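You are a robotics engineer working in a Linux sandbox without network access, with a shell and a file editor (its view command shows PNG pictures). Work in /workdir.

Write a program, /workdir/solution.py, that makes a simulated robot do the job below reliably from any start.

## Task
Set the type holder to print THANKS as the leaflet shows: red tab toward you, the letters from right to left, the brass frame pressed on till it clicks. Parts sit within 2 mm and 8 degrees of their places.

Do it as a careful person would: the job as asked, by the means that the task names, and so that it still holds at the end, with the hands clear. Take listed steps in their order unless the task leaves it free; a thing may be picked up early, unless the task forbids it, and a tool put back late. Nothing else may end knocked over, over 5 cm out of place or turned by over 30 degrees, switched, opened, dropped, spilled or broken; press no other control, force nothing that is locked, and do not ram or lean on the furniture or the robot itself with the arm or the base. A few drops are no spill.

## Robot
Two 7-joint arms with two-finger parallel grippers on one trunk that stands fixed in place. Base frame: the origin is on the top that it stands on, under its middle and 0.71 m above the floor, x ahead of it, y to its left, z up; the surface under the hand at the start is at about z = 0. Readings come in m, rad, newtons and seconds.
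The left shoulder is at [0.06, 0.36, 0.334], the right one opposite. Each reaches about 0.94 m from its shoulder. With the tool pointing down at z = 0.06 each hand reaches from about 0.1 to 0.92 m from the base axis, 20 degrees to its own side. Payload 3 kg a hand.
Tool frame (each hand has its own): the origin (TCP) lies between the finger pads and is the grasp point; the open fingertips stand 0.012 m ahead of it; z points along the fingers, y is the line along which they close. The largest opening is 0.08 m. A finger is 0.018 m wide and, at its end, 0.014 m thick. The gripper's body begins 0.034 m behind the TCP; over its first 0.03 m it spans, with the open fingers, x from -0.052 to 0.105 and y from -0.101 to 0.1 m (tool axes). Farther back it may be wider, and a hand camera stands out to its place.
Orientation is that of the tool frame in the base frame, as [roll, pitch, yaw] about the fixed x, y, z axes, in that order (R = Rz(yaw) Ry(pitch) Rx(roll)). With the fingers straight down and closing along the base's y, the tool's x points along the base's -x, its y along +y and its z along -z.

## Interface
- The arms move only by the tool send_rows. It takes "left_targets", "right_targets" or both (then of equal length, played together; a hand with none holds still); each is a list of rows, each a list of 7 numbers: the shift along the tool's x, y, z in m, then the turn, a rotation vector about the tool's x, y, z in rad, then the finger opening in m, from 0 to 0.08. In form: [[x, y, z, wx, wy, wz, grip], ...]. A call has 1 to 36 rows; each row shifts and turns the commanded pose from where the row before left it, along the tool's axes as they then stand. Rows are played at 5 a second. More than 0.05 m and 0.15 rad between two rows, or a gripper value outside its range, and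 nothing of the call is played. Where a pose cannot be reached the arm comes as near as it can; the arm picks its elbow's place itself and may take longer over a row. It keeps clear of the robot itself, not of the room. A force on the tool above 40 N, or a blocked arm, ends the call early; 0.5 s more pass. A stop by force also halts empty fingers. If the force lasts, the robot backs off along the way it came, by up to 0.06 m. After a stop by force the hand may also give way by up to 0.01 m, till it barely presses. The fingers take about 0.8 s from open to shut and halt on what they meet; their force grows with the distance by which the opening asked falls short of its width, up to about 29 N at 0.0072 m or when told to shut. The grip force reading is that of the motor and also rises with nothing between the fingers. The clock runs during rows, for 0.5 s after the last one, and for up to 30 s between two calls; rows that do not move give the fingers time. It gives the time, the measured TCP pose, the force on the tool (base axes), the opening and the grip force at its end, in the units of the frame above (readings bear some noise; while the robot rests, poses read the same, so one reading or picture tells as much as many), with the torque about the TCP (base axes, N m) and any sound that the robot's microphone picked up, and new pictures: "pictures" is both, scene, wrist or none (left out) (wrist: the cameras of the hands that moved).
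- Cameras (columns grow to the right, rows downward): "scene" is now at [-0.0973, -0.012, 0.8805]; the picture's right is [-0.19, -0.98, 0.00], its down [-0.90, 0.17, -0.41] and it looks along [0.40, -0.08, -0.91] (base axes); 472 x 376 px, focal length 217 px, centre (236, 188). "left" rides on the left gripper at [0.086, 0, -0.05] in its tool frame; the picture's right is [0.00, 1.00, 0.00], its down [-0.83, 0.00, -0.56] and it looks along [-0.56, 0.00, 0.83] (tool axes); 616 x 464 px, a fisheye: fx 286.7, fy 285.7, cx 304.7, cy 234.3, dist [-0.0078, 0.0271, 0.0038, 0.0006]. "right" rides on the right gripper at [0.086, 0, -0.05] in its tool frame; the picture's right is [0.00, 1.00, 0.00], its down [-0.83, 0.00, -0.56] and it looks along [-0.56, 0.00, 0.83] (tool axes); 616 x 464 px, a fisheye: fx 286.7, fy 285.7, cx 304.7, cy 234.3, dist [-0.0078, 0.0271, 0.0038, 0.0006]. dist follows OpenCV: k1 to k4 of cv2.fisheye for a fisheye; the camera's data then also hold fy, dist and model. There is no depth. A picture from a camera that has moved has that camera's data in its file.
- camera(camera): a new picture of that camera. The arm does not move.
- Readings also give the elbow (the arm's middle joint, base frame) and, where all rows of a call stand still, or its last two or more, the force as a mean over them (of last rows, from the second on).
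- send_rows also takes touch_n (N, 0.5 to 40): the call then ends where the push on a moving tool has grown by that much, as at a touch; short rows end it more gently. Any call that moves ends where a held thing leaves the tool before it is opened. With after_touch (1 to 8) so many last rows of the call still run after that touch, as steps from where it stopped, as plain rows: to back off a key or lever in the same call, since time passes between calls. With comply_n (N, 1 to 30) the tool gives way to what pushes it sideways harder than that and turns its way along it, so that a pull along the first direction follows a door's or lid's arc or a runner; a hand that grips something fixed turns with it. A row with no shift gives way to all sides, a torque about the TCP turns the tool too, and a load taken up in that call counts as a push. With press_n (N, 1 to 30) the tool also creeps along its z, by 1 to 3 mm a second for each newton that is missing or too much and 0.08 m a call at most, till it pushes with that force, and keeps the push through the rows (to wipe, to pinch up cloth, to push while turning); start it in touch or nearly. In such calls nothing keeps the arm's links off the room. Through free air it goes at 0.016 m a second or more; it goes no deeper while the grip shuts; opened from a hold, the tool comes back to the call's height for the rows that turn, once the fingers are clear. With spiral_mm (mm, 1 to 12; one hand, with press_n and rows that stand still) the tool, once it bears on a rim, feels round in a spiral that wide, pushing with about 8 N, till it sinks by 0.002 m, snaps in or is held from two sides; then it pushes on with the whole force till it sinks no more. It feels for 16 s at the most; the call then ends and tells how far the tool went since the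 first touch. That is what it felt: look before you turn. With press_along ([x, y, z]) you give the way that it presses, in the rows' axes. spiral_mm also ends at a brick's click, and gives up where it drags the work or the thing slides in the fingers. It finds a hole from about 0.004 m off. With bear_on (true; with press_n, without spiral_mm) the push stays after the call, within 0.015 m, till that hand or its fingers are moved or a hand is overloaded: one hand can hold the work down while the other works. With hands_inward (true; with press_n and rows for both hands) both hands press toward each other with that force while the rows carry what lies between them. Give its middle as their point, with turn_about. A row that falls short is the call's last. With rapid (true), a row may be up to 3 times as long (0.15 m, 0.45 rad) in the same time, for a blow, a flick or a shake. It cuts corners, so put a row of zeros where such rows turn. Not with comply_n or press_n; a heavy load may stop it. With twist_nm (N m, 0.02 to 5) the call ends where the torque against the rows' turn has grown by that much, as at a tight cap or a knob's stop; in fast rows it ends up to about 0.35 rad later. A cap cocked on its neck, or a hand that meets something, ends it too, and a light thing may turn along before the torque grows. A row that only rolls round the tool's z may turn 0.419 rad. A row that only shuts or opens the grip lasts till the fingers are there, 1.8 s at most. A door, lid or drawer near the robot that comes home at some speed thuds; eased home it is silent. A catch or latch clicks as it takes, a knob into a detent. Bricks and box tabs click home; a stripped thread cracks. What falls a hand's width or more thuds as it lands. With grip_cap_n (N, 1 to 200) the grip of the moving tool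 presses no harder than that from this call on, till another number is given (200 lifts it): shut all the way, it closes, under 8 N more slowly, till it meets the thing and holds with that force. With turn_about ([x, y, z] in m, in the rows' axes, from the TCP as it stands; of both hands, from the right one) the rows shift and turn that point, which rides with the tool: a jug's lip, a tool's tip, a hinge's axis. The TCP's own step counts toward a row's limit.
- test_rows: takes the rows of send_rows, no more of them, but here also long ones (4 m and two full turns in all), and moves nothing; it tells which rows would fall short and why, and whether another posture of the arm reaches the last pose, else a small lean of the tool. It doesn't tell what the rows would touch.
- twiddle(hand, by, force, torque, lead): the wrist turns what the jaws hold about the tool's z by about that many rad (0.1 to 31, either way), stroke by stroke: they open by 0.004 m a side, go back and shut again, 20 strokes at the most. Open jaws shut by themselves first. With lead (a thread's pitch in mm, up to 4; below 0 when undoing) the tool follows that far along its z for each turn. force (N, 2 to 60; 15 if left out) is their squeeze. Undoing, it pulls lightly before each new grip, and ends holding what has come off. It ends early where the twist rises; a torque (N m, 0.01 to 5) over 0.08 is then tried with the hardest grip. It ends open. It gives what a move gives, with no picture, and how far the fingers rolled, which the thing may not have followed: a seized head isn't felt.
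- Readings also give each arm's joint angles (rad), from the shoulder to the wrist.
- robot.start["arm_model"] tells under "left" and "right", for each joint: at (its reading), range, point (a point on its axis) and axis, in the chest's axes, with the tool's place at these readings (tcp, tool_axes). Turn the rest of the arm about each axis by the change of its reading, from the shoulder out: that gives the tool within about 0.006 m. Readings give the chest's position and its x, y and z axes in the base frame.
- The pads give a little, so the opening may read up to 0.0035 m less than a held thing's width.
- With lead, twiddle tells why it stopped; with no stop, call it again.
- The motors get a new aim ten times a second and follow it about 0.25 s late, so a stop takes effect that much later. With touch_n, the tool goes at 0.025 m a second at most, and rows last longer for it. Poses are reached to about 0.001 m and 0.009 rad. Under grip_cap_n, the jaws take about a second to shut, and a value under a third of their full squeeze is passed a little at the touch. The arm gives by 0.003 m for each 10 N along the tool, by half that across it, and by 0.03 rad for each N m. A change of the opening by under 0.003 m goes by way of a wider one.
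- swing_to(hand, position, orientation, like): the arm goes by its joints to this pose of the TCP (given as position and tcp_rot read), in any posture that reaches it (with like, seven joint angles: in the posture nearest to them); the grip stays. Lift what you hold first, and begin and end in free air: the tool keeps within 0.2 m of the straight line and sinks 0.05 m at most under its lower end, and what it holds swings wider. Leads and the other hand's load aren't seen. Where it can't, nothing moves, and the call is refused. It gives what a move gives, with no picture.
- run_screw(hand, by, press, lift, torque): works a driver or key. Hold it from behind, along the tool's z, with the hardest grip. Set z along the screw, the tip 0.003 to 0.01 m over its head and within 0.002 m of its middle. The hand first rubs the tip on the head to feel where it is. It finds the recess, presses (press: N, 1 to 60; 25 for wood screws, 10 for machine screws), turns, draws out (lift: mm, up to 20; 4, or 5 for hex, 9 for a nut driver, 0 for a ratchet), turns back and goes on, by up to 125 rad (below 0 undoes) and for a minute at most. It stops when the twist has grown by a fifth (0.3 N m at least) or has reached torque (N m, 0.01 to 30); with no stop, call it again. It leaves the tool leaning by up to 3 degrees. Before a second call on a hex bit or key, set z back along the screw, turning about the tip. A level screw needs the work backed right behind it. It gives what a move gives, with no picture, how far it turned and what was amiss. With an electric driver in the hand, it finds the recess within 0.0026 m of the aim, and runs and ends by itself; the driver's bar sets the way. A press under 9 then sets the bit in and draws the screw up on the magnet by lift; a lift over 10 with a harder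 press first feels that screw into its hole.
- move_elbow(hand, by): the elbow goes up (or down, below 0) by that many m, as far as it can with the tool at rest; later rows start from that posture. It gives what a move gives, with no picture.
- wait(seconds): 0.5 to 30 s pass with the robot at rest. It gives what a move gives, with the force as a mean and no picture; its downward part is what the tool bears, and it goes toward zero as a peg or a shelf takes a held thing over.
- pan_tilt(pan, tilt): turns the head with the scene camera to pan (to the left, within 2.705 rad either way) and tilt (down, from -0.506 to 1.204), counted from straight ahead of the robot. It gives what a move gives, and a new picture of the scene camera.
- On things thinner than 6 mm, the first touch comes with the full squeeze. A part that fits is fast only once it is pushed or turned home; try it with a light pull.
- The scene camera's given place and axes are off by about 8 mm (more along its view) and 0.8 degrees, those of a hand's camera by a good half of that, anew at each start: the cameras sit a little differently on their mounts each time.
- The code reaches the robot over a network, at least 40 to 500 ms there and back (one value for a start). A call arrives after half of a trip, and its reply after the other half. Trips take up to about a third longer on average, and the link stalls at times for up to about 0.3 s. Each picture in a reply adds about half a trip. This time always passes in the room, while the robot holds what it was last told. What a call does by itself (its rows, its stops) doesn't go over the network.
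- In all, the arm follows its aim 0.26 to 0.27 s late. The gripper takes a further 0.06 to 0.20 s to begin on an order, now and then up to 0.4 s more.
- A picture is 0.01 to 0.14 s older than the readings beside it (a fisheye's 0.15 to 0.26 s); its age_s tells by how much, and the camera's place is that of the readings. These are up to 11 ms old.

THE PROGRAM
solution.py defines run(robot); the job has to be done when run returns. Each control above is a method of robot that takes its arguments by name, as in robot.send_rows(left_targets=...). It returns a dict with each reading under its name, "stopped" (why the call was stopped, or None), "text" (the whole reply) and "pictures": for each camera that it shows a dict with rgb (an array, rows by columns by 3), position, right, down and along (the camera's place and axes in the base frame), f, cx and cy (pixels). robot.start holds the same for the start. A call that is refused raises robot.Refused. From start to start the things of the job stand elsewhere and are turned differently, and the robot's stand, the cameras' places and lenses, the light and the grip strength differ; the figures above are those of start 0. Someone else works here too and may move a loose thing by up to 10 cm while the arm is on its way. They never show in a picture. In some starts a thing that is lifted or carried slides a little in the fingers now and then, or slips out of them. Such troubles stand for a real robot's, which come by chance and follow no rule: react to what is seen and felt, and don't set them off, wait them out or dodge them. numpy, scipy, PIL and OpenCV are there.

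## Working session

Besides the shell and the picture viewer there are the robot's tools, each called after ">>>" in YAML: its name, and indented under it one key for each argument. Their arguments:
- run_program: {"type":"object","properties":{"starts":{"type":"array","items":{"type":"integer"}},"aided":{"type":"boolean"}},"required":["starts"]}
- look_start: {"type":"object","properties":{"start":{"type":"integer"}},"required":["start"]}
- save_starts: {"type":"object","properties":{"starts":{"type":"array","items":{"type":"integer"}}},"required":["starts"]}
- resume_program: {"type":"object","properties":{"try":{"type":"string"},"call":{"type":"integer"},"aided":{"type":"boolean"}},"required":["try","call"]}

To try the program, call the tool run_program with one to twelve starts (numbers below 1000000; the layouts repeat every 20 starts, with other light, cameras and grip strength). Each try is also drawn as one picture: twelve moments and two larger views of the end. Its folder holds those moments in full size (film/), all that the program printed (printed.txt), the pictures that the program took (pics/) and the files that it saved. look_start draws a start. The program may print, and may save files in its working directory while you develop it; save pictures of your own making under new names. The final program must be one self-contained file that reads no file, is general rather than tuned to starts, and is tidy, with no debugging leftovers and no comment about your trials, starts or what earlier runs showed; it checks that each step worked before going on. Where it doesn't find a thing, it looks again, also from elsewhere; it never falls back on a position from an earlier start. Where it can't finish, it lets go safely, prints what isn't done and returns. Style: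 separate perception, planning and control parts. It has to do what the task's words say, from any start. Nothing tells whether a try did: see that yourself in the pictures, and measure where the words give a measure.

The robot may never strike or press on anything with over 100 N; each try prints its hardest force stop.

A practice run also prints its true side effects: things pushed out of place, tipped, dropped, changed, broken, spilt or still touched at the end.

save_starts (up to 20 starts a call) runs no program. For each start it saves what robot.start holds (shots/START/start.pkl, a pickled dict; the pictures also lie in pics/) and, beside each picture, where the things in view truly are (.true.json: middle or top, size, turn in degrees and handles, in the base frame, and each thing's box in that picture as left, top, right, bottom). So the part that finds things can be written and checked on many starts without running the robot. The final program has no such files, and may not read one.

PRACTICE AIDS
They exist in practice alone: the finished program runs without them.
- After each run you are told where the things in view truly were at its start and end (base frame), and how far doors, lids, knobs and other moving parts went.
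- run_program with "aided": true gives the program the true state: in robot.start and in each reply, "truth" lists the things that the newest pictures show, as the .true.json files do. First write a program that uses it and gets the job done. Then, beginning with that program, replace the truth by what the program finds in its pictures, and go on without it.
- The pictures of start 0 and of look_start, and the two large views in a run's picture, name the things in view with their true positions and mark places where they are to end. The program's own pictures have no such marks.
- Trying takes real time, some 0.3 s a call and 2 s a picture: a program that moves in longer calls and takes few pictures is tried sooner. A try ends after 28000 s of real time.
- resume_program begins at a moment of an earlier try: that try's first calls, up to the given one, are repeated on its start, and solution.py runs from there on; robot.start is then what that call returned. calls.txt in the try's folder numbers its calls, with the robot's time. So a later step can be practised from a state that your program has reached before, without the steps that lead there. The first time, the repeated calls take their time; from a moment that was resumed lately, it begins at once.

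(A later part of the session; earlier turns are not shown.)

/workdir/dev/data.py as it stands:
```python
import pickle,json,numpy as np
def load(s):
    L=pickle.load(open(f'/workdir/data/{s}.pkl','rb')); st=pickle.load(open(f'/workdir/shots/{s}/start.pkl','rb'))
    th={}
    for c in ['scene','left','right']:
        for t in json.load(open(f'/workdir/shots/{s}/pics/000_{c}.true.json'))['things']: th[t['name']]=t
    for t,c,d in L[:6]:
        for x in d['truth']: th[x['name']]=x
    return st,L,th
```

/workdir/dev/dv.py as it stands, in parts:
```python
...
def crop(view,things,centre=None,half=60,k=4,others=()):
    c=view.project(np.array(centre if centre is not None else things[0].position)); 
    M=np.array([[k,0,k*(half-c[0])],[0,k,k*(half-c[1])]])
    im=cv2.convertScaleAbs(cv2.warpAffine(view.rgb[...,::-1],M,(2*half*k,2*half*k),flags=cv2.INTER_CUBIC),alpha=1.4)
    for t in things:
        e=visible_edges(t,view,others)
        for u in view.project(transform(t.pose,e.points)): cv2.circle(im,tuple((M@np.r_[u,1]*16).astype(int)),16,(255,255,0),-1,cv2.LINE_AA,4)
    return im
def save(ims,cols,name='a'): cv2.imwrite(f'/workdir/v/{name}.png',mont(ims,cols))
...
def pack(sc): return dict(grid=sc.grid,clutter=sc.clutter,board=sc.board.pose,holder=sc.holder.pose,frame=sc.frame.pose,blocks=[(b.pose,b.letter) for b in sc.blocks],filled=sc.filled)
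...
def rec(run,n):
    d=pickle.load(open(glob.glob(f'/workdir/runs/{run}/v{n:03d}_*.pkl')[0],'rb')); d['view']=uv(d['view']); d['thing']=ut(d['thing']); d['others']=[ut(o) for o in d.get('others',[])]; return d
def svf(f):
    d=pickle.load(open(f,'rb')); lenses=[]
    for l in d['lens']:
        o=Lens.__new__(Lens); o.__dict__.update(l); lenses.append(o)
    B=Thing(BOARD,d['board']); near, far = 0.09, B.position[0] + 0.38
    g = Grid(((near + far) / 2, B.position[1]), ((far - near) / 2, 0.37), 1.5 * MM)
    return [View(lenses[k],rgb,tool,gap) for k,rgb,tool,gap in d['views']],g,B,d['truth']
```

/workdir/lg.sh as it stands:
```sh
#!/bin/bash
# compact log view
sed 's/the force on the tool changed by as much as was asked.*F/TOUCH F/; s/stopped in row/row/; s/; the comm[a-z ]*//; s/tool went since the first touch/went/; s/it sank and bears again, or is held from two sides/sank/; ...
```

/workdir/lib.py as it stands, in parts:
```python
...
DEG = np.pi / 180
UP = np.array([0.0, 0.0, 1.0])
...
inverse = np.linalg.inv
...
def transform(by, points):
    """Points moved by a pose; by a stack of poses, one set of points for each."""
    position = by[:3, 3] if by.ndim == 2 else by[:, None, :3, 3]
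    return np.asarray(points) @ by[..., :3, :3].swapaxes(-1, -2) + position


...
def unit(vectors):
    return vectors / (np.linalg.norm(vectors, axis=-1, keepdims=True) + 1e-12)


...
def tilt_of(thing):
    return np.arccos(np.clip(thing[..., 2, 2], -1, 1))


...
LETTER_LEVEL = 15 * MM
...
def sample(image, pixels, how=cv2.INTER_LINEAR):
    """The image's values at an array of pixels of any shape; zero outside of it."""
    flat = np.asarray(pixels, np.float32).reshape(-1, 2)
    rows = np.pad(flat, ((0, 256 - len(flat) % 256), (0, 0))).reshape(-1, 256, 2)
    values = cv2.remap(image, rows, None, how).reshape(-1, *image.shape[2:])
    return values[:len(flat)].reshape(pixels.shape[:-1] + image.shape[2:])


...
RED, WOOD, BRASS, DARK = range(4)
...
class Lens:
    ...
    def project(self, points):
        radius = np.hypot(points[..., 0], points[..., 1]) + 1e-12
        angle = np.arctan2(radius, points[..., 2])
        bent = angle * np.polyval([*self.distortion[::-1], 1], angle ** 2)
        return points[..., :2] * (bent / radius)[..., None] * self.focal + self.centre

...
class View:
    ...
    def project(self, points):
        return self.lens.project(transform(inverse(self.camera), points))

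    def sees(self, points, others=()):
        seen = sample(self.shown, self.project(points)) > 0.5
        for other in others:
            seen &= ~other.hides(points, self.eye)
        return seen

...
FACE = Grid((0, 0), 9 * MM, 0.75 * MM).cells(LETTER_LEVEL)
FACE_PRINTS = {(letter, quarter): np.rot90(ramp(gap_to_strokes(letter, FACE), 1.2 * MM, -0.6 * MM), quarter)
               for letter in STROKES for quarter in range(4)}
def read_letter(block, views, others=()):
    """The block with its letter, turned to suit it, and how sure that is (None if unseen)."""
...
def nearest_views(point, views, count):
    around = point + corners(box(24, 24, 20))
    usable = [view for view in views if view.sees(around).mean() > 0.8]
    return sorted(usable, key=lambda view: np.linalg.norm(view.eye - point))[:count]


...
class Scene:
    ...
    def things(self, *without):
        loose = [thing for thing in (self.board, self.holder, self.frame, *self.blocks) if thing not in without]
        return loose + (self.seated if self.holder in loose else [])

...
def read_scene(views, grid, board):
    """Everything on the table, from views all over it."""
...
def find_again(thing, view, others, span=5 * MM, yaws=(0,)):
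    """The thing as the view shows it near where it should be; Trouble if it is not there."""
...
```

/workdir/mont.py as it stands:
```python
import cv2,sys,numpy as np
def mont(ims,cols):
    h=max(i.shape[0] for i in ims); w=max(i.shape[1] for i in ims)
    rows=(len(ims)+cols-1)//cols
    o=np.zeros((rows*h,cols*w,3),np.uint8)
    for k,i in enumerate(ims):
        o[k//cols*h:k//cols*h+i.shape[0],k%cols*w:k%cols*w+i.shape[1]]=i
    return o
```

```bash
cd /workdir && ./lg.sh 017_start16 170 | head -90; echo ...; ./lg.sh 017_start16 170 | grep -E "SCENE|TROUBLE|END"
```

```text
[54 91s] SCENE filled set() holder [237.0,-54.8,34.0] -87.5 frame [160.0,-58.1,26.6] None@410,-208,10t91 None@374,142,10t89 N@489,-146,12t0 K@473,-105,12t0 E@316,-21,24t0
[56 91s] PLAN block T tilt0 left c0.6 w20/32 y-79p0>y-178p0 SEAT
[58 120s]   v1 again block 0.77 [0.4,-0.2,0] [0,0,-0.1] truth letter t [0,0.1,0] tilt 0
[65 132s]   v2 held 0.99 [-0.2,0.2,-0.3] [0,0.7,0] gap 18.8 truth letter t [-0.3,0,-0.3] tilt 0
[65 132s]   v3 again holder 0.99 [0.3,0.1,0] [0,0,0.1] truth type hol [5.1,0,0] tilt 0
[71 141s]   >> the left went: [-0.0004,0.0005,-0.011] | row 4 (left hand): sankF [[0.7,0.6,1.6]]
[71 141s]   pressed [-0.3,-0.2,0.1] False
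[74 145s]   v4 again holder 0.98 [-0.1,0.1,0] [0,0,-0.1] truth type hol [5.2,0,0] tilt 0
[74 145s]   pocket 0 ('T',(0.8))
[80 160s]   v5 again block 0.85 [0,-0.3,-0.5] [-0.2,-0.3,-1.0] truth letter h [-0.1,0.2,-0.3] tilt 90
[85 170s]   v6 again block 0.91 [0,0.3,-1.4] [0.5,1.4,0.2] truth letter a [0.5,-1.7,-0.2] tilt 90
[85 170s] TROUBLE the H is not to be seen
[113 220s] SCENE filled {0} holder [236.8,-54.8,33.8] -87.5 frame [159.8,-58.3,26.4] None@410,-208,10t90 None@374,142,10t90 N@489,-146,12t0 E@316,-21,24t0 K@473,-105,12t0
[116 242s] TROUBLE the block is not where it was
[116 242s]   v7 again block FAILED truth letter t [16.6,-10.8,-15.4] tilt 0
[144 292s] SCENE filled {0} holder [237.0,-54.8,33.9] -87.5 frame [159.9,-58.3,26.2] None@410,-208,10t90 None@374,142,10t90 E@316,-21,24t0 N@489,-146,12t0 K@473,-105,12t0
[146 292s] PLAN block None tilt90 right c1.0 w26/38 y59p25>y-0p25 lean0 rest90 at [396.1,-152.7]
[148 315s]   v8 again block 0.80 [0,-0.3,-0.6] [0.3,-0.1,-0.7] truth letter h [-0.4,0.1,-0.1] tilt 90
[156 329s]   >> row 11 (right hand): TOUCH F [[0.1,-0.6,1.1]]
[159 333s]   v9 again block 0.82 [0,2.0,-0.9] [0.7,1.5,0] truth letter h [0,0.3,-0.3] tilt 90
[164 344s]   v10 again block 0.90 [0,-0.1,-1.0] [-0.2,-0.2,0.1] truth letter h [0.9,0.4,-0.2] tilt 90
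[167 358s] PLAN block H tilt91 right c0.9 w26/38 y-1p29>y0p30 lean0 rest90 at [396.1,-152.7]
[169 363s]   v11 again block 0.83 [0,0,0.7] [0.7,0.1,-0.3] truth letter h [0.2,0.4,-0.3] tilt 90
[178 376s]   >> row 10 (right hand): TOUCH F [[-0.4,-0.6,0.5]]
[181 380s]   v12 again block 0.77 [0,0.1,0.7] [0.5,-0.8,0.2] truth letter h [0.4,0.4,-0.2] tilt 90
[182 380s] PLAN block H tilt91 right c0.9 w26/38 y0p19>y0p20 lean0 rest90 at [396.1,-152.7]
[184 388s]   v13 again block 0.85 [0,0,-0.2] [-0.6,0,0.1] truth letter h [0.6,0.4,-0.3] tilt 90
[194 402s]   >> row 11 (right hand): TOUCH F [[-0.2,0,2.1]]
[197 406s]   v14 again block 0.83 [0,-0.2,-0.5] [-0.2,-0.3,0.1] truth letter h [0.6,0.1,-0.2] tilt 90
[198 406s] PLAN block H tilt90 right c0.9 w26/38 y-0p20>y0p20 lean0 rest90 at [396.1,-152.7]
[200 415s]   v15 again block 0.79 [0,0.2,-0.1] [0.1,0,-0.5] truth letter h [0.6,0.3,-0.2] tilt 90
[207 426s]   >> row 11 (right hand): TOUCH F [[-0.2,0.6,0.7]]
[210 430s]   v16 again block 0.85 [0,0.6,1.1] [0.2,-1.0,-0.2] truth letter h [0,-0.1,-0.3] tilt 90
[214 442s] PLAN block H tilt91 left c0.9 w26/38 y0p14>y-90p15 lean0 rest90 at [396.1,-152.7]
[216 448s]   v17 again block 0.84 [0,0.2,0.2] [0.1,0,0.2] truth letter h [-0.2,0.2,-0.3] tilt 90
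[223 462s]   >> row 10 (left hand): TOUCH F [[-0.4,0.4,-0.3]]
[226 466s]   v18 again block 0.85 [0,0.3,1.1] [0.1,-0.2,0.4] truth letter h [0.3,-0.6,-0.2] tilt 90
[227 466s] PLAN block H tilt90 left c0.7 w20/32 y-90p-0>y-90p0 lean0 rest90 at [396.1,-152.7]
[229 475s]   v19 again block 0.96 [0,-0.2,-0.2] [-0.5,0.1,0] truth letter h [0.2,-0.8,-0.2] tilt 90
[236 486s]   >> row 12 (left hand): TOUCH F [[-0.2,-0.1,0.4]]
[239 490s]   v20 again block 0.96 [0,0,0.1] [0.5,0.4,0] truth letter h [0,0.4,-0.2] tilt 90
[240 490s] PLAN block H tilt90 left c0.7 w20/32 y-89p0>y-90p0 lean0 rest90 at [396.1,-152.7]
[242 499s]   v21 again block 0.95 [0,0.1,-0.2] [-0.4,0.1,0.1] truth letter h [0.2,0.2,-0.2] tilt 90
[249 510s]   >> row 11 (left hand): TOUCH F [[0.7,0.3,0.2]]
[252 514s]   v22 again block 0.91 [0,0.1,0.5] [-0.7,0.9,0.3] truth letter h [0.2,-0.2,-0.2] tilt 90
[253 514s] PLAN block H tilt89 left c0.7 w20/32 y-91p1>y-90p0 lean0 rest90 at [396.1,-152.7]
[255 523s]   v23 again block 0.93 [0,0.1,-0.2] [-0.2,-0.7,0.2] truth letter h [0.3,-0.4,-0.2] tilt 90
[263 535s]   >> row 10 (left hand): TOUCH F [[0.7,-0.7,0.5]]
[266 539s]   v24 again block 0.95 [0,0.6,-0.1] [0.5,0,0.1] truth letter h [0.6,-0.8,-0.2] tilt 90
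[267 539s] PLAN block H tilt90 left c0.7 w20/32 y-90p-0>y-90p0 lean0 rest90 at [396.1,-152.7]
[269 548s]   v25 again block 0.94 [0,0,0.3] [0.2,0.4,-0.1] truth letter h [0.7,-0.5,-0.2] tilt 90
[277 560s]   >> row 11 (left hand): TOUCH F [[0.4,0.1,0.9]]
[280 564s]   v26 again block 0.94 [0,0,0.2] [-0.3,-0.2,-0.3] truth letter h [0,-0.5,-0.2] tilt 90
[281 564s] PLAN block H tilt90 left c0.7 w20/32 y-90p-0>y-90p0 lean0 rest90 at [396.1,-152.7]
[283 572s]   v27 again block 0.95 [0,-0.3,-0.5] [0,0,0.3] truth letter h [-0.2,-0.9,-0.2] tilt 90
[292 585s]   >> row 10 (left hand): TOUCH F [[-0.3,0,-0.3]]
[295 589s]   v28 again block 0.95 [0,0,0.2] [-0.6,-0.1,0.4] truth letter h [0.1,-0.5,-0.2] tilt 90
[296 589s] PLAN block H tilt90 left c0.7 w20/32 y-91p-0>y-90p0 lean0 rest90 at [396.1,-152.7]
[298 597s]   v29 again block 0.97 [0,0,0.2] [-0.1,0.1,0.3] truth letter h [0.1,-0.3,-0.2] tilt 90
[308 611s]   >> row 10 (left hand): TOUCH F [[0.1,0.3,1.0]]
[311 615s]   v30 again block 0.97 [0,-0.2,0.2] [-0.4,-0.3,0.2] truth letter h [-0.1,-0.5,-0.2] tilt 90
[312 615s] PLAN block H tilt90 left c0.7 w20/32 y-90p-0>y-90p0 lean0 rest90 at [396.1,-152.7]
[314 623s]   v31 again block 0.97 [0,0,0.1] [0,0.1,0.1] truth letter h [-0.2,-0.4,-0.2] tilt 90
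[321 634s]   >> row 10 (left hand): TOUCH F [[0.1,0.9,0.2]]
[324 638s]   v32 again block 0.96 [0,0.6,0] [-0.3,0.1,0.3] truth letter h [0.7,-0.7,-0.2] tilt 90
[325 638s] PLAN block H tilt90 left c0.7 w20/32 y-90p0>y-90p0 lean0 rest90 at [396.1,-152.7]
[327 647s]   v33 again block 0.93 [0,-0.1,0.1] [0.3,0.2,-0.1] truth letter h [0.6,-0.7,-0.2] tilt 90
[336 660s]   >> row 11 (left hand): TOUCH F [[0.3,-0.8,0.2]]
[339 664s]   v34 again block 0.95 [0,-0.1,-0.4] [0,0.3,0.5] truth letter h [-0.1,-0.1,-0.2] tilt 90
[340 664s] PLAN block H tilt90 left c0.7 w20/32 y-90p0>y-90p0 lean0 rest90 at [396.1,-152.7]
[342 672s]   v35 again block 0.95 [0,0.1,0.2] [0.2,0,-0.1] truth letter h [0,0.1,-0.2] tilt 90
[349 683s]   >> row 11 (left hand): TOUCH F [[-0.1,-0.1,1.2]]
[352 687s]   v36 again block 0.96 [0,-0.1,0.1] [-0.3,0.6,0.2] truth letter h [-0.1,0.5,-0.2] tilt 90
[353 687s] PLAN block H tilt89 left c0.7 w20/32 y-90p1>y-90p0 lean0 rest90 at [396.1,-152.7]
[355 695s]   v37 again block 0.95 [0,0,-0.5] [-0.1,-0.4,0] truth letter h [-0.1,0,-0.2] tilt 90
[362 706s]   >> row 11 (left hand): TOUCH F [[-0.8,-0.2,0.3]]
[365 710s]   v38 again block 0.93 [0,0.4,0.1] [0.7,0.6,0.2] truth letter h [0.4,-0.6,-0.2] tilt 90
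[366 710s] PLAN block H tilt89 left c0.7 w20/32 y-89p1>y-90p0 lean0 rest90 at [396.1,-152.7]
[368 718s]   v39 again block 0.93 [0,0,-0.1] [-0.3,-0.1,0.3] truth letter h [0.4,-0.6,-0.1] tilt 90
[376 730s]   >> row 10 (left hand): TOUCH F [[0.1,-0.6,-0.1]]
[379 735s]   v40 again block 0.94 [0,0.5,-0.2] [-0.1,0.8,0.2] truth letter h [-0.4,0.1,-0.1] tilt 90
[380 735s] PLAN block H tilt89 left c0.7 w20/32 y-90p1>y-90p0 lean0 rest90 at [396.1,-152.7]
[382 742s]   v41 again block 0.96 [0,0.3,0.1] [0.1,-0.2,0.2] truth letter h [-0.1,0.3,-0.2] tilt 90
[389 754s]   >> row 9 (left hand): TOUCH F [[-0.6,-0.4,0.2]]
[392 758s]   v42 again block 0.93 [0,0,1.4] [0,0,0.1] truth letter h [0.1,-0.3,-0.2] tilt 90
[393 758s] PLAN block H tilt90 left c0.7 w20/32 y-90p0>y-90p0 lean0 rest90 at [396.1,-152.7]
[395 766s]   v43 again block 0.97 [0,0.2,-0.1] [-0.1,0.4,0.1] truth letter h [0.3,-0.3,-0.2] tilt 90
[403 778s]   >> row 10 (left hand): TOUCH F [[-0.1,-0.5,0.2]]
[406 782s]   v44 again block 0.94 [0,0.2,-1.1] [0.7,0.4,0.3] truth letter h [0.2,-0.8,-0.2] tilt 90
[407 782s] PLAN block H tilt90 left c0.7 w20/32 y-89p0>y-90p0 lean0 rest90 at [396.1,-152.7]
...
[54 91s] SCENE filled set() holder [237.0,-54.8,34.0] -87.5 frame [160.0,-58.1,26.6] None@410,-208,10t91 None@374,142,10t89 N@489,-146,12t0 K@473,-105,12t0 E@316,-21,24t0
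[85 170s] TROUBLE the H is not to be seen
[113 220s] SCENE filled {0} holder [236.8,-54.8,33.8] -87.5 frame [159.8,-58.3,26.4] None@410,-208,10t90 None@374,142,10t90 N@489,-146,12t0 E@316,-21,24t0 K@473,-105,12t0
[116 242s] TROUBLE the block is not where it was
[144 292s] SCENE filled {0} holder [237.0,-54.8,33.9] -87.5 frame [159.9,-58.3,26.2] None@410,-208,10t90 None@374,142,10t90 E@316,-21,24t0 N@489,-146,12t0 K@473,-105,12t0
[565 1058s] TROUBLE the job is making no headway
[593 1110s] SCENE filled {0} holder [236.9,-54.9,33.6] -87.5 frame [159.8,-58.4,26.3] None@374,142,9t89 N@489,-146,12t0 T@395,-152,22t90 E@316,-21,24t0 K@473,-105,12t0 L@
[614 1172s] TROUBLE the H is not to be seen
[642 1222s] SCENE filled {0} holder [237.1,-54.8,34.0] -87.5 frame [160.0,-58.1,26.0] None@395,-152,22t91 N@489,-146,12t0 E@316,-21,24t0 L@382,-79,24t0 A@332,39,24t0 K@47
[792 1500s] END real 1534 s
```

```bash
cd /workdir && ./lg.sh 017_start3 170 | grep -vE ">> |pressed|pocket" | head -80; ls runs/017_start3 | head -20; cat runs/017_start3/printed.txt
```

```text
[54 103s] SCENE filled set() holder [258.9,-125.2,33.9] -93.7 frame [182.8,25.8,26.7] None@406,-195,10t90 E@330,-10,24t0 N@375,131,12t0 K@378,-145,24t0 L@393,-70,24t0 A@1
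[56 103s] PLAN holder None tilt0 left c1.8 w48/60 y-94p0>y-90p0 lean0 rest0 at [260.5,-94.1]
[58 142s]   v1 again holder 0.95 [0.5,-0.7,0] [0,0,-0.1] truth type hol [4.1,-0.6,0] tilt 0
[71 161s]   v2 again holder 0.92 [2.2,0.5,0.1] [0,0,-0.3] truth type hol [5.0,-0.3,-0.1] tilt 0
[73 161s] PLAN block T tilt0 left c0.7 w20/32 y-112p-0>y-90p-0 SEAT
[75 166s] TROUBLE the block is not where it was
[75 166s]   v3 again block FAILED truth letter t [20.9,21.8,0] tilt 0
[103 222s] SCENE filled set() holder [260.5,-95.9,34.0] -90.3 frame [182.5,25.8,26.7] None@406,-196,10t89 E@330,-10,24t0 N@375,131,12t0 K@378,-145,24t0 L@393,-70,24t0 T@3
[105 222s] PLAN block T tilt0 left c0.6 w20/32 y-23p0>y-0p0 SEAT
[107 261s]   v4 again block 0.84 [-0.4,1.2,0] [0,0,-0.2] truth letter t [0.5,0.2,0] tilt 0
[116 276s]   v5 held 0.98 [0,0.1,-0.5] [0,0.9,0] gap 19.4 truth letter t [0.7,-0.2,0.6] tilt 0
[116 276s]   v6 again holder 0.93 [-0.5,0.6,0] [0,0,-0.1] truth type hol [5.2,0.6,0] tilt 0
[125 293s]   v7 again holder 0.96 [-1.2,-0.9,0] [0,0,0.2] truth type hol [5.3,-0.2,0] tilt 0
[130 306s]   v8 again block 0.69 [0,-0.4,-0.1] [0.8,1.0,-0.9] truth letter h [-0.1,-0.4,0.1] tilt 90
[130 306s] TROUBLE the H is not to be seen
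[158 361s] SCENE filled {0} holder [260.1,-94.8,33.9] -90.3 frame [182.7,25.5,26.8] None@406,-195,10t90 E@330,-10,24t0 K@378,-145,24t0 N@375,131,12t0 L@393,-70,24t0 A@155
[160 361s] PLAN block None tilt90 left c0.8 w26/38 y-110p-0>y-180p-0 lean0 rest90 at [329.3,-145.6]
[162 396s]   v9 again block 0.86 [0,0.2,0.2] [-0.3,-0.3,-0.1] truth letter h [0.1,-0.4,0.4] tilt 90
[177 421s]   v10 again block 0.86 [0,0.8,-0.1] [-0.2,-0.9,-0.2] truth letter h [-0.7,0.6,-0.1] tilt 90
[180 429s]   v11 again block 0.84 [0,0.3,-1.9] [0.3,0.5,0.1] truth letter h [1.2,0.3,-0.1] tilt 90
[182 429s]   test: left hand would fall short: row 4,5,6,7 (row 4: the arm would meet the other arm; short by 0.017 m and 0.489 rad; no clear posture reaches the last pos
[183 429s]   test: left hand would fall short: row 4,5,6 (row 4: the arm would meet the other arm; short by 0.021 m and 0.681 rad; another posture of the arm reaches the 
[184 429s]   test: left hand would fall short: row 4,5,6 (row 4: the arm would meet the other arm; short by 0.017 m and 0.489 rad; no clear posture reaches the last pose 
[185 429s]   test: left hand would fall short: row 3,4,5 (row 3: the arm would meet the other arm; short by 0.017 m and 0.454 rad; no clear posture reaches the last pose 
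[186 429s]   test: left hand would fall short: row 4,5,6,7 (row 4: the arm would meet the other arm; short by 0.014 m and 0.436 rad; no clear posture reaches the last pos
[187 429s]   test: left hand would fall short: row 5,6,7 (row 5: joint 5 at its end (1 is at the shoulder); short by 0.004 m and 0.087 rad; no clear posture reaches the l
[189 429s] PLAN block H tilt90 left c0.7 w26/38 y-0p-5>y-105p-5 lean0 rest90 at [179.3,-145.9]
[191 442s]   v12 again block 0.88 [0,-0.3,0.9] [0.1,0.4,0.2] truth letter h [0.3,0.6,-0.1] tilt 90
[201 462s]   v13 again block 0.95 [0,-0.4,-1.2] [-0.1,-0.3,0] truth letter h [-0.2,-0.2,-0.2] tilt 90
[203 462s]   test: left hand would fall short: row 2,3,4,5 (row 2: the arm would meet the other arm; short by 0.007 m and 0.489 rad; no clear posture reaches the last pos
[204 462s]   test: left hand would fall short: row 1,2,3,4 (row 1: the arm would meet the other arm; short by 0.002 m and 0.087 rad; another posture of the arm reaches th
[205 462s]   test: left hand would fall short: row 1,2,3,4 (row 1: the arm would meet the other arm; short by 0.001 m and 0.052 rad; no clear posture reaches the last pos
[206 462s]   test: left hand would fall short: row 2,3,4 (row 2: the arm would meet the other arm; short by 0.012 m and 0.524 rad; no clear posture reaches the last pose 
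[207 462s]   test: left hand would fall short: row 2,3,4,5 (row 2: the arm would meet the other arm; short by 0.004 m and 0.454 rad; no clear posture reaches the last pos
[208 462s]   test: left hand would fall short: row 3,4,5 (row 3: joint 5 at its end (1 is at the shoulder); short by 0.01 m and 0.105 rad; no clear posture reaches the la
[209 462s] PLAN block H tilt90 left c2.3 w20/32 y-105p-15>y-195p55 lean20 rest0 at [358.9,34.5]
[211 471s]   v14 again block 0.96 [0,0,0.1] [0.3,0.2,0.1] truth letter h [-0.1,-0.2,-0.2] tilt 90
[224 493s]   v15 again block 0.71 [-3.0,0.4,0] [0,0,0.2] truth letter h [-0.9,-0.4,-0.1] tilt 0
[226 493s] PLAN block H tilt0 left c0.6 w20/32 y-15p-0>y-90p0 SEAT
[228 502s]   v16 again block 0.83 [1.2,0.2,0] [0,0,-0.5] truth letter h [0.3,-0.5,-0.1] tilt 0
[236 517s]   v17 held 0.91 [0.1,0,-0.6] [-0.1,0.1,0] gap 19.4 truth letter h [0.1,-1.1,-0.1] tilt 1
[236 517s]   v18 again holder 0.96 [-0.1,0.2,0] [0,0,0.1] truth type hol [5.3,-0.7,-0.1] tilt 0
[245 536s]   v19 again holder 0.91 [-0.4,-0.3,0] [0,0,-0.2] truth type hol [5.0,-0.3,0] tilt 0
[247 536s] PLAN block A tilt0 left c1.6 w20/32 y24p-0>y-90p0 SEAT
[249 542s]   v20 again block 0.73 [0.9,0,0] [0,0,-0.3] truth letter a [0.6,0.1,0] tilt 0
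[256 557s]   v21 held 0.93 [-0.1,0,-0.9] [0,0.4,0] gap 19.2 truth letter a [0.2,-0.7,0.4] tilt 0
[256 557s]   v22 again holder 0.96 [0.4,0.1,0] [0,0,0] truth type hol [5.2,-0.7,0] tilt 0
[265 576s]   v23 again holder 0.91 [-0.3,-0.8,0] [0,0,-0.4] truth type hol [5.4,-0.3,0] tilt 0
[267 576s] PLAN block N tilt0 left c0.6 w20/32 y-64p0>y-91p0 SEAT
[269 580s]   v24 again block 0.89 [-0.3,-0.2,0] [0,0,-0.5] truth letter n [0.6,-0.5,0] tilt 0
[275 592s]   v25 held 0.96 [0.1,0,-0.6] [0,-0.2,0] gap 19.5 truth letter n [0.1,-0.4,0.4] tilt 1
[275 592s]   v26 again holder 0.89 [0.3,0,0] [0,0,0.1] truth type hol [5.4,-0.6,0] tilt 0
[284 617s]   v27 again holder 0.82 [1.9,-1.8,0] [0,0,1.4] truth type hol [5.5,-0.5,0] tilt 0
[286 617s] PLAN block K tilt0 left c0.6 w20/32 y-183p-0>y-89p0 SEAT
[288 623s]   v28 again block 0.78 [0,0.6,0] [0,0,0] truth letter k [-0.3,0.1,0] tilt 0
[294 634s] TROUBLE the left hand did not get there (row 13 (left hand): the held thing left the tool)
[325 694s] SCENE filled {0,1,2,3} holder [257.3,-96.6,33.8] -89.2 frame [182.7,25.3,26.6] K@334,-114,24t0 E@330,-11,24t0 L@393,-71,24t0 S@363,85,24t0
[327 694s] PLAN block K tilt0 left c0.6 w20/32 y-149p-0>y-89p0 SEAT
[329 730s]   v29 again block 0.78 [0.2,0,0] [0,0,0.2] truth letter k [-0.1,-0.4,0] tilt 0
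[334 738s] TROUBLE the block is not held as it should be
[364 797s] SCENE filled {0,1,2,3} holder [257.3,-96.6,33.9] -89.3 frame [182.7,25.5,26.6] K@333,-112,24t0 E@330,-11,24t0 L@393,-71,24t0 S@363,85,24t0
[366 797s] PLAN block K tilt0 right c0.7 w20/32 y31p0>y91p0 SEAT
[368 832s]   v30 again block 0.90 [-0.2,0,0] [0,0,0.2] truth letter k [0.5,0,0] tilt 0
[377 848s]   v31 held 0.94 [0.1,0.3,-0.3] [0,0,0] gap 19.3 truth letter k [0.3,0,0] tilt 1
[377 848s]   v32 again holder 0.83 [-0.4,-0.1,0] [0,0,0] truth type hol [5.2,-0.2,-0.1] tilt 0
[386 866s]   v33 again holder 0.90 [0.7,-0.7,0] [0,0,0.3] truth type hol [4.5,0.1,-0.1] tilt 0
[390 872s] PLAN block S tilt0 left c0.6 w20/32 y-90p0>y-89p-0 SEAT
[392 878s]   v34 again block 0.82 [-0.7,-0.3,0] [0,0,0.5] truth letter s [0.2,-1.2,0] tilt 0
[399 890s]   v35 held 0.95 [-0.1,0.1,-0.7] [0,0.6,0] gap 19.2 truth letter s [0.1,-0.7,-0.2] tilt 0
[399 890s]   v36 again holder 0.85 [0.3,0.4,0] [0,0,0] truth type hol [4.9,-0.2,-0.1] tilt 0
[408 908s]   v37 again holder 0.75 [-0.7,-1.4,0] [0,0,1.6] truth type hol [4.5,-0.5,-0.1] tilt 0
[410 908s] PLAN frame None tilt0 left c0.9 w54/66 y1p-0>y-87p0 SEAT
[412 914s]   v38 again frame 0.83 [0.6,0,0] [0,0,0] truth brass fr [0.3,-0.4,-0.4] tilt 0
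[420 929s]   v39 held 0.79 [-0.2,0.1,-0.2] [0,0.3,0.2] gap 53.7 truth brass fr [0.1,-0.4,0.2] tilt 0
[420 929s]   v40 again holder 0.73 [-0.4,0.9,0] [0,0,0] truth type hol [5.4,-0.1,-0.1] tilt 0
[427 942s]   v41 again frame 0.84 [-0.1,-0.5,0] [0,0,0.1] truth brass fr [-0.1,0,-0.6] tilt 0
[427 942s]   frame_is_on True [-0.1,-0.5,0.7] [-0.1,-0.2,0.2]
[427 942s]   frame_is_on True [-0.1,-0.5,0.7] [-0.1,-0.2,0.2]
[429 949s] END real 993 s
calls.txt
film
film.png
log.txt
pics
printed.txt
solution.py
sv.pkl
sv2.pkl
sv3.pkl
sv4.pkl
sv5.pkl
v001_again.pkl
v002_again.pkl
v003_again.pkl
v004_again.pkl
v005_held.pkl
v006_again.pkl
v007_again.pkl
v008_again.pkl
Looking again: the block is not where it was
Looking again: the H is not to be seen
Looking again: the left hand did not get there (stopped in row 13 (left hand): the held thing left the tool)
Looking again: the block is not held as it should be
Done: the holder is set for THANKS and the frame is on.
```

```bash
cd /workdir && export OMP_NUM_THREADS=1 && cat > dev/t9.py <<'EOF'
from dv import *
def letter_scores(block,views,others=()):
    points = transform(block.pose, FACE)
    total = weights = 0
    for view in views:
        eye = transform(inverse(block.pose), view.eye) - LETTER_LEVEL * UP
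        if unit(eye)[2] > 0.4:
            seen = view.sees(points.reshape(-1, 3), others).reshape(FACE.shape[:2])
            weight = seen * (unit(eye)[2] ** 3 / (eye @ eye))
            total = total + weight * sample(view.cues[..., RED].copy(), view.project(points))
            weights = weights + weight
    if np.mean(weights > 0) < 0.8: return None,None
    im=(total / (weights + 1e-9)); red = im[weights > 0]
    scores = {key: unit(red - red.mean()) @ unit(face[weights > 0] - face[weights > 0].mean()) for key, face in FACE_PRINTS.items()}
    return sorted(((round(float(v),2),k) for k,v in scores.items()),reverse=True)[:4],im
ims=[]
for run,n in (('017_start3',8),('017_start3',11),('017_start16',5),('017_start16',6),('017_start16',10)):
    d=rec(run,n); v=d['view']; t=find_again(d['thing'],v,d['others'])
    eye=transform(inverse(t.pose),v.eye)-LETTER_LEVEL*UP
    s,im=letter_scores(t,[v],d['others'])
    print(run,n,'facing',unit(eye),np.linalg.norm(eye),s,read_letter(t,[v],d['others'])[0].letter)
    ims.append(crop(v,[t],half=40,k=5)); ims.append(crop(v,[],t.position,half=40,k=5))
    ims.append(cv2.resize(np.dstack([(im*255).astype('u1')]*3),(400,400),interpolation=0) if im is not None else np.zeros((400,400,3),'u1'))
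save(ims,3)
EOF
python dev/t9.py
```

```text
017_start3 8 facing [-0.637  0.256  0.727] 0.15366225197170771 [(0.66, ('T', 1)), (0.58, ('L', 2)), (0.52, ('L', 3)), (0.5, ('K', 2))] T
017_start3 11 facing [-0.423 -0.224  0.878] 0.15061809903486018 [(0.79, ('H', 2)), (0.79, ('H', 0)), (0.75, ('T', 1)), (0.57, ('K', 2))] H
017_start16 5 facing [-0.837  0.032  0.547] 0.15139968479464824 [(0.68, ('T', 1)), (0.57, ('L', 3)), (0.55, ('H', 2)), (0.55, ('H', 0))] T
017_start16 6 facing [-0.451 -0.346  0.823] 0.1535143683387461 [(0.97, ('A', 2)), (0.57, ('A', 1)), (0.55, ('A', 3)), (0.48, ('K', 3))] A
017_start16 10 facing [-0.466  0.023  0.884] 0.15678592912795605 [(0.95, ('H', 2)), (0.95, ('H', 0)), (0.74, ('N', 2)), (0.74, ('N', 0))] H
```

View /workdir/v/a.png

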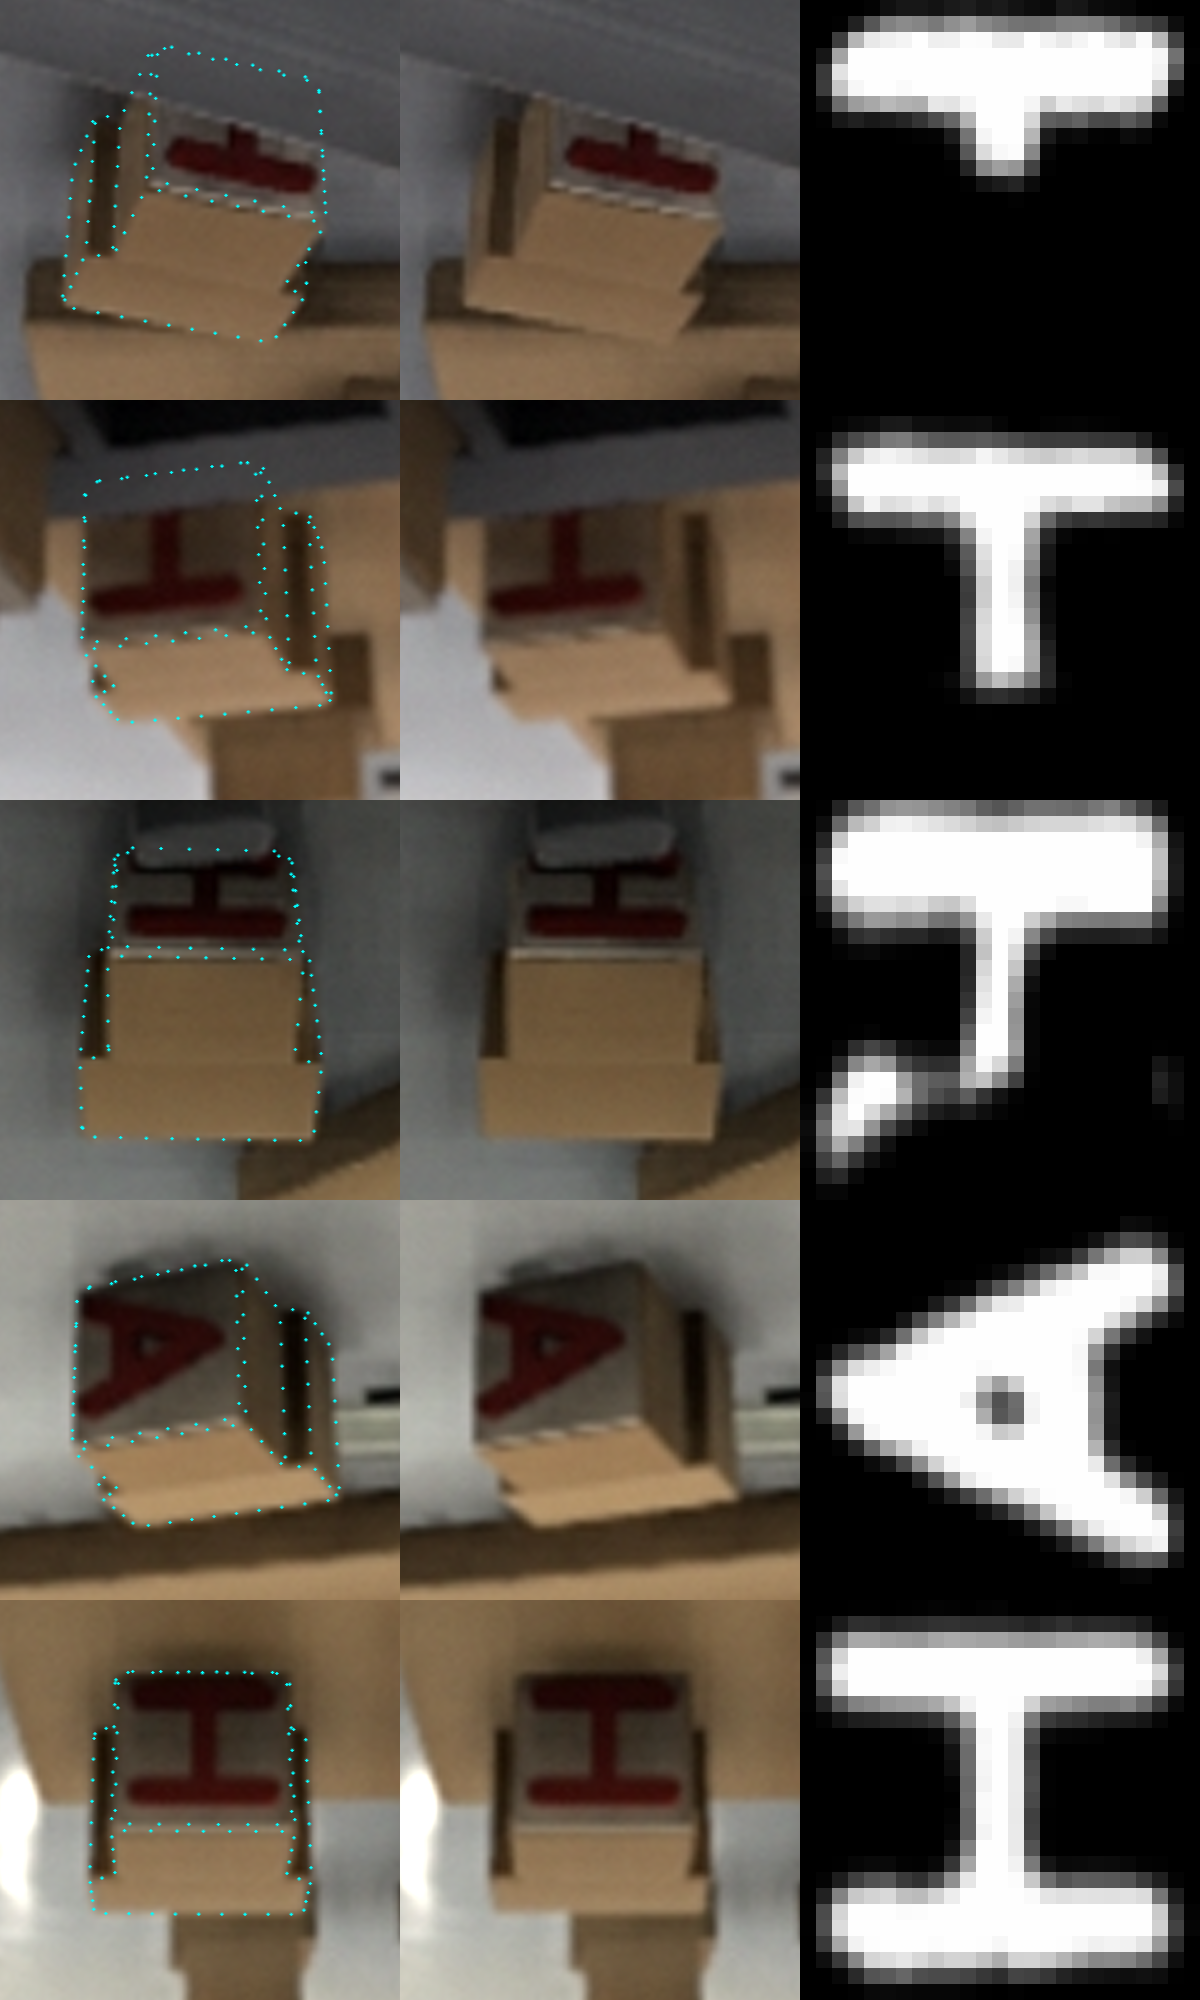

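```bash
cd /workdir && export OMP_NUM_THREADS=1 && ls runs/*/sv*.pkl | tr '\n' ' '; cat dev/t6.py; cat > dev/t10.py <<'EOF'
from dv import *
from t9x import letter_scores
import sys
from multiprocessing import Pool
def one(f):
    V,g,B,T=svf(f)
    try: sc=read_scene(V,g,B)
    except Trouble as e: return f+' '+str(e)
    pickle.dump(pack(sc),open('/workdir/data/sc_'+f.split('/')[-2]+'_'+f.split('/')[-1],'wb'))
    out=[f]
    for b in sc.blocks:
        c=transform(b.pose,[0,0,.002]); x=min((x for x in T.values() if 'block' in x['name']),key=lambda x:np.linalg.norm(c-x['centre']))
        s,_=letter_scores(b,nearest_views(b.position,V,6),sc.things(b,sc.board))
        out.append(f"  {x['name'][7]} d{np.linalg.norm(c-x['centre'])*1e3:.1f} tilt{tilt_of(b.pose)/DEG:.0f} read {b.letter} {s and [(a,k[0]) for a,k in s]}")
    return '\n'.join(out)
if __name__=='__main__':
    with Pool(2) as p:
        for r in p.imap(one,sys.argv[1:]): print(r,flush=True)
EOF
sed -n '1,/^ims=/p' dev/t9.py | head -n -1 > dev/t9x.py
```

```text
runs/013_start13/sv.pkl runs/013_start3/sv.pkl runs/014_start1/sv.pkl runs/014_start2/sv.pkl runs/014_start5/sv.pkl runs/014_start6/sv.pkl runs/014_start7/sv.pkl runs/014_start8/sv.pkl runs/014_start9/sv.pkl runs/015_start4/sv.pkl runs/016_start0/sv.pkl runs/016_start0/sv2.pkl runs/016_start0/sv3.pkl runs/016_start0/sv4.pkl runs/017_start11/sv.pkl runs/017_start11/sv2.pkl runs/017_start11/sv3.pkl runs/017_start11/sv4.pkl runs/017_start12/sv.pkl runs/017_start12/sv2.pkl runs/017_start16/sv.pkl runs/017_start16/sv2.pkl runs/017_start16/sv3.pkl runs/017_start16/sv4.pkl runs/017_start16/sv5.pkl runs/017_start3/sv.pkl runs/017_start3/sv2.pkl runs/017_start3/sv3.pkl runs/017_start3/sv4.pkl runs/017_start3/sv5.pkl from dv import *
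for s in map(int,sys.argv[1:]):
    V,B,th=sv(s); t0=time.time()
    near, far = 0.09, B.position[0] + 0.38
    g = Grid(((near + far) / 2, B.position[1]), ((far - near) / 2, 0.37), 1.5 * MM)
    sc=read_scene(V,g,B); line=[]; used=[]
    for n in 'thanksel':
        t=th.get(f'letter {n} block')
        if not t: continue
        b=min(sc.blocks,key=lambda x:np.linalg.norm(x.position-t['centre'])); e=np.linalg.norm(transform(b.pose,[0,0,.002])-t['centre'])*1e3; used.append(b)
        yaw=np.degrees(np.arctan2(b.pose[1,0],b.pose[0,0]))-t['yaw']; per=180 if n in 'hns' else 360; yaw=(yaw+per/2)%per-per/2
        bad=e>1.6 or abs(tilt_of(b.pose)/DEG-t['tilt'])>3 or (b.letter or '').lower()!=n or (t['tilt']<5 and abs(yaw)>2)
        if bad: line.append(f"{n}[{b.letter} e{e:.1f} t{tilt_of(b.pose)/DEG:.0f}/{t['tilt']}"+(f" y{yaw:.0f}]" if t['tilt']<5 else ']'))
    print(s,len(V),' '.join(line),'extra',[(b.position.round(3).tolist(),b.letter) for b in sc.blocks if b not in used],'Hz %.1f'%(sc.holder.position[2]*1e3),'t%.0f'%(time.time()-t0),flush=True)
    pickle.dump(pack(sc),open(f'/workdir/data/scene{s}.pkl','wb'))
```

```bash
cd /workdir && export OMP_NUM_THREADS=1 && time python dev/t10.py runs/013_start13/sv.pkl runs/014_start{1,2,5,6,7,8,9}/sv.pkl runs/015_start4/sv.pkl runs/016_start0/sv.pkl runs/017_start11/sv{,2,3}.pkl runs/017_start12/sv.pkl runs/017_start16/sv{,3,4,5}.pkl runs/017_start3/sv{,3}.pkl > /tmp/t10.txt; grep -vE "tilt0 read [A-Z] \[\((0\.9|1\.0)" /tmp/t10.txt
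```

```text
runs/013_start13/sv.pkl
  k d0.5 tilt33 read K [(0.83, 'K'), (0.62, 'A'), (0.51, 'A'), (0.49, 'N')]
  h d0.8 tilt102 read None None
  n d0.6 tilt103 read None None
runs/014_start1/sv.pkl
  n d0.6 tilt90 read None None
  k d0.8 tilt102 read None None
  t d0.3 tilt102 read None None
  a d0.3 tilt0 read A [(0.88, 'A'), (0.6, 'A'), (0.59, 'A'), (0.49, 'K')]
runs/014_start2/sv.pkl
  n d0.7 tilt103 read None None
  t d0.2 tilt0 read T [(0.87, 'T'), (0.54, 'H'), (0.54, 'H'), (0.46, 'T')]
  h d0.4 tilt0 read H [(0.86, 'H'), (0.86, 'H'), (0.66, 'N'), (0.66, 'N')]
  a d0.5 tilt0 read A [(0.83, 'A'), (0.6, 'A'), (0.59, 'A'), (0.52, 'K')]
runs/014_start5/sv.pkl
  a d1.4 tilt89 read None None
  n d0.1 tilt0 read N [(0.89, 'N'), (0.89, 'N'), (0.71, 'H'), (0.71, 'H')]
  k d1.0 tilt102 read None None
  h d0.4 tilt0 read H [(0.89, 'H'), (0.89, 'H'), (0.7, 'T'), (0.67, 'T')]
runs/014_start6/sv.pkl
  s d0.8 tilt102 read None None
  t d0.3 tilt0 read T [(0.89, 'T'), (0.57, 'H'), (0.57, 'H'), (0.48, 'T')]
runs/014_start7/sv.pkl
  k d1.5 tilt90 read None None
  a d0.8 tilt102 read None None
  h d0.1 tilt0 read H [(0.89, 'H'), (0.89, 'H'), (0.7, 'T'), (0.68, 'T')]
runs/014_start8/sv.pkl
  t d1.5 tilt93 read T [(0.86, 'T'), (0.55, 'H'), (0.55, 'H'), (0.44, 'K')]
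  k d0.5 tilt0 read K [(0.79, 'K'), (0.57, 'A'), (0.49, 'N'), (0.49, 'N')]
  a d0.5 tilt0 read A [(0.87, 'A'), (0.61, 'A'), (0.58, 'A'), (0.48, 'K')]
  h d0.2 tilt0 read H [(0.81, 'H'), (0.81, 'H'), (0.67, 'T'), (0.66, 'T')]
  n d0.6 tilt0 read N [(0.89, 'N'), (0.89, 'N'), (0.72, 'H'), (0.72, 'H')]
runs/014_start9/sv.pkl
  a d1.3 tilt101 read None None
  k d2.0 tilt44 read K [(0.88, 'K'), (0.56, 'N'), (0.56, 'N'), (0.55, 'A')]
  t d0.9 tilt0 read T [(0.88, 'T'), (0.56, 'H'), (0.56, 'H'), (0.44, 'T')]multiprocessing.pool.RemoteTraceback: 
"""
Traceback (most recent call last):
  File "/workdir/dev/t10.py", line 12, in one
    c=transform(b.pose,[0,0,.002]); x=min((x for x in T.values() if 'block' in x['name']),key=lambda x:np.linalg.norm(c-x['centre']))
                                      ~~~^^^^^^^^^^^^^^^^^^^^^^^^^^^^^^^^^^^^^^^^^^^^^^^^^^^^^^^^^^^^^^^^^^^^^^^^^^^^^^^^^^^^^^^^^^^^
ValueError: min() iterable argument is empty
"""

The above exception was the direct cause of the following exception:

Traceback (most recent call last):
  File "/workdir/dev/t10.py", line 18, in <module>
    for r in p.imap(one,sys.argv[1:]): print(r,flush=True)
             ~~~~~~^^^^^^^^^^^^^^^^^^
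ValueError: min() iterable argument is empty

real	1m45.143s
user	3m26.376s
sys	0m1.628s
```

```bash
cd /workdir && export OMP_NUM_THREADS=1 && sed -i "s/x=min((x for x in T.values() if 'block' in x\['name'\]),key=lambda x:np.linalg.norm(c-x\['centre'\]))/x=min((x for x in T.values() if 'block' in x['name']),key=lambda x:np.linalg.norm(c-x['centre']),default=dict(name='????????',centre=c))/" dev/t10.py && python dev/t10.py runs/015_start4/sv.pkl runs/016_start0/sv.pkl runs/017_start11/sv{,2,3}.pkl runs/017_start12/sv.pkl runs/017_start16/sv{,3,4,5}.pkl runs/017_start3/sv{,3}.pkl > /tmp/t10b.txt; grep -vE "tilt0 read [A-Z] \[\((0\.9|1\.0|0\.8[5-9])" /tmp/t10b.txt; ./lg.sh 017_start16 170 | sed -n '/642 1222s/,$p' | grep -E "PLAN|test"; cat dev/t7.py
```

```text
runs/015_start4/sv.pkl
  ? d0.0 tilt89 read None None
  ? d0.0 tilt30 read S [(0.74, 'S'), (0.74, 'S'), (0.52, 'A'), (0.51, 'A')]
  ? d0.0 tilt0 read H [(0.8, 'H'), (0.8, 'H'), (0.76, 'T'), (0.61, 'T')]
runs/016_start0/sv.pkl
  k d0.8 tilt94 read None [(0.52, 'T'), (0.51, 'K'), (0.44, 'L'), (0.31, 'E')]
runs/017_start11/sv.pkl
  n d0.6 tilt97 read None None
  h d1.2 tilt180 read None None
runs/017_start11/sv2.pkl
  n d0.5 tilt88 read T [(0.65, 'T'), (0.57, 'K'), (0.56, 'A'), (0.49, 'A')]
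runs/017_start11/sv3.pkl
  n d0.5 tilt92 read None [(0.64, 'A'), (0.61, 'T'), (0.5, 'N'), (0.5, 'N')]
runs/017_start12/sv.pkl
  t d0.8 tilt102 read None None
  h d0.2 tilt0 read H [(0.84, 'H'), (0.84, 'H'), (0.7, 'T'), (0.65, 'N')]
runs/017_start16/sv.pkl
  h d0.5 tilt91 read None None
  a d0.7 tilt89 read None None
runs/017_start16/sv3.pkl
  h d0.7 tilt90 read None None
  a d0.8 tilt90 read None None
runs/017_start16/sv4.pkl
  a d1.0 tilt89 read None None
  h d0.9 tilt90 read T [(0.8, 'T'), (0.41, 'H'), (0.41, 'H'), (0.4, 'K')]
runs/017_start16/sv5.pkl
  h d0.6 tilt91 read None None
runs/017_start3/sv.pkl
  h d0.3 tilt90 read None None
  n d0.4 tilt0 read N [(0.83, 'N'), (0.83, 'N'), (0.65, 'H'), (0.65, 'H')]
runs/017_start3/sv3.pkl
  h d0.4 tilt90 read None None
  n d0.4 tilt0 read N [(0.83, 'N'), (0.83, 'N'), (0.65, 'H'), (0.65, 'H')]
[644 1222s] PLAN block None tilt91 left c2.2 w20/32 y-90p-21>y-105p58 lean12 rest0 at [304.1,-111.7]
[661 1270s] PLAN block H tilt0 left c0.6 w20/32 y-105p0>y-88p0 SEAT
[677 1299s] PLAN block A tilt0 left c0.6 w20/32 y0p-0>y-88p0 SEAT
[699 1336s] PLAN block N tilt0 left c1.0 w20/32 y-180p0>y-88p0 SEAT
[730 1389s] PLAN block K tilt0 right c0.8 w20/32 y74p-0>y93p-0 SEAT
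[750 1422s] PLAN block S tilt0 right c1.6 w20/25 y173p0>y93p-0 SEAT
[771 1461s] PLAN frame None tilt1 left c1.8 w54/66 y-88p-0>y-88p0 SEAT
from dv import *
import types
def arms_of(s):
    st=pickle.load(open(f'/workdir/shots/{s%20}/start.pkl','rb')); d=pickle.load(open(f'/workdir/data/sv{s}.pkl','rb')); out=[]
    for side,l in zip(('right','left'),d['lens']):
        o=Lens.__new__(Lens); o.__dict__.update(l); out.append(types.SimpleNamespace(side=side,reach=Reach(st,side),lens=o))
    return out
def show(p):
    t=p.thing.pose@p.hold; g=p.goal@p.hold
    pit=lambda t: np.degrees(np.arcsin(t[2,0]))
    return f"{p.arm.side[0]} c{p.cost:.1f} w{p.grips.width*1e3:.0f}/{p.grips.opening*1e3:.0f} y{p.arm.reach.yaw(t)/DEG:.0f}p{pit(t):.0f}>y{p.arm.reach.yaw(g)/DEG:.0f}p{pit(g):.0f} lean{np.linalg.norm(offset(p.rest,p.goal)[3:])/DEG:.0f} rest{tilt_of(p.rest)/DEG:.0f}"
if __name__=='__main__':
  for s in map(int,sys.argv[1:]):
    sc=scene_of(s); arms=arms_of(s); print('==',s,'ready',holder_is_ready(sc))
    if not holder_is_ready(sc):
        t0=time.time(); P=Planner(sc,arms,sc.holder).nearby_places(); print(' holder',P and (show(P[0]),(P[0].goal[:3,3]-sc.holder.position).round(3)),'t%.1f'%(time.time()-t0))
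        if P: sc.holder.pose=P[0].goal
    for b in sorted(sc.blocks,key=lambda b:(WORD+'EL').index(b.letter) if b.letter else 2.5):
        if b.letter and b.letter not in WORD: continue
        i=WORD.index(b.letter) if b.letter else 2; sc.filled=set(range(i)); seat=sc.holder.pose@pocket(i); seats=[seat]+[seat@turn(z=np.pi)]*((b.letter or 'H') in HALF_TURN_LETTERS)
        t0=time.time(); pl=Planner(sc,arms,b); P=pl.to_seats(seats); line=f" {b.letter} tilt{tilt_of(b.pose)/DEG:.0f} "
        if P: line+='seat '+show(P[0])
        if not P or P[0].cost>3:
            p=next(pl.regrips(seats),None) or next(pl.regrips(seats,True),None); line+=' regrip '+(show(p) if p else 'NONE')
        if not b.letter: line+=f' views {len(pl.letter_views())}'
        print(line,'t%.1f'%(time.time()-t0),flush=True)
    sc.filled=set(range(6)); sc.blocks=[b for b in sc.blocks if b.letter and b.letter not in WORD]; seat=sc.holder.pose@FRAME_SEAT
    P=Planner(sc,arms,sc.frame).to_seats([seat,seat@turn(z=np.pi)]); print(' frame',P and (show(P[0]),(P[0].hold[:3,3]*1e3).round(1)))
```

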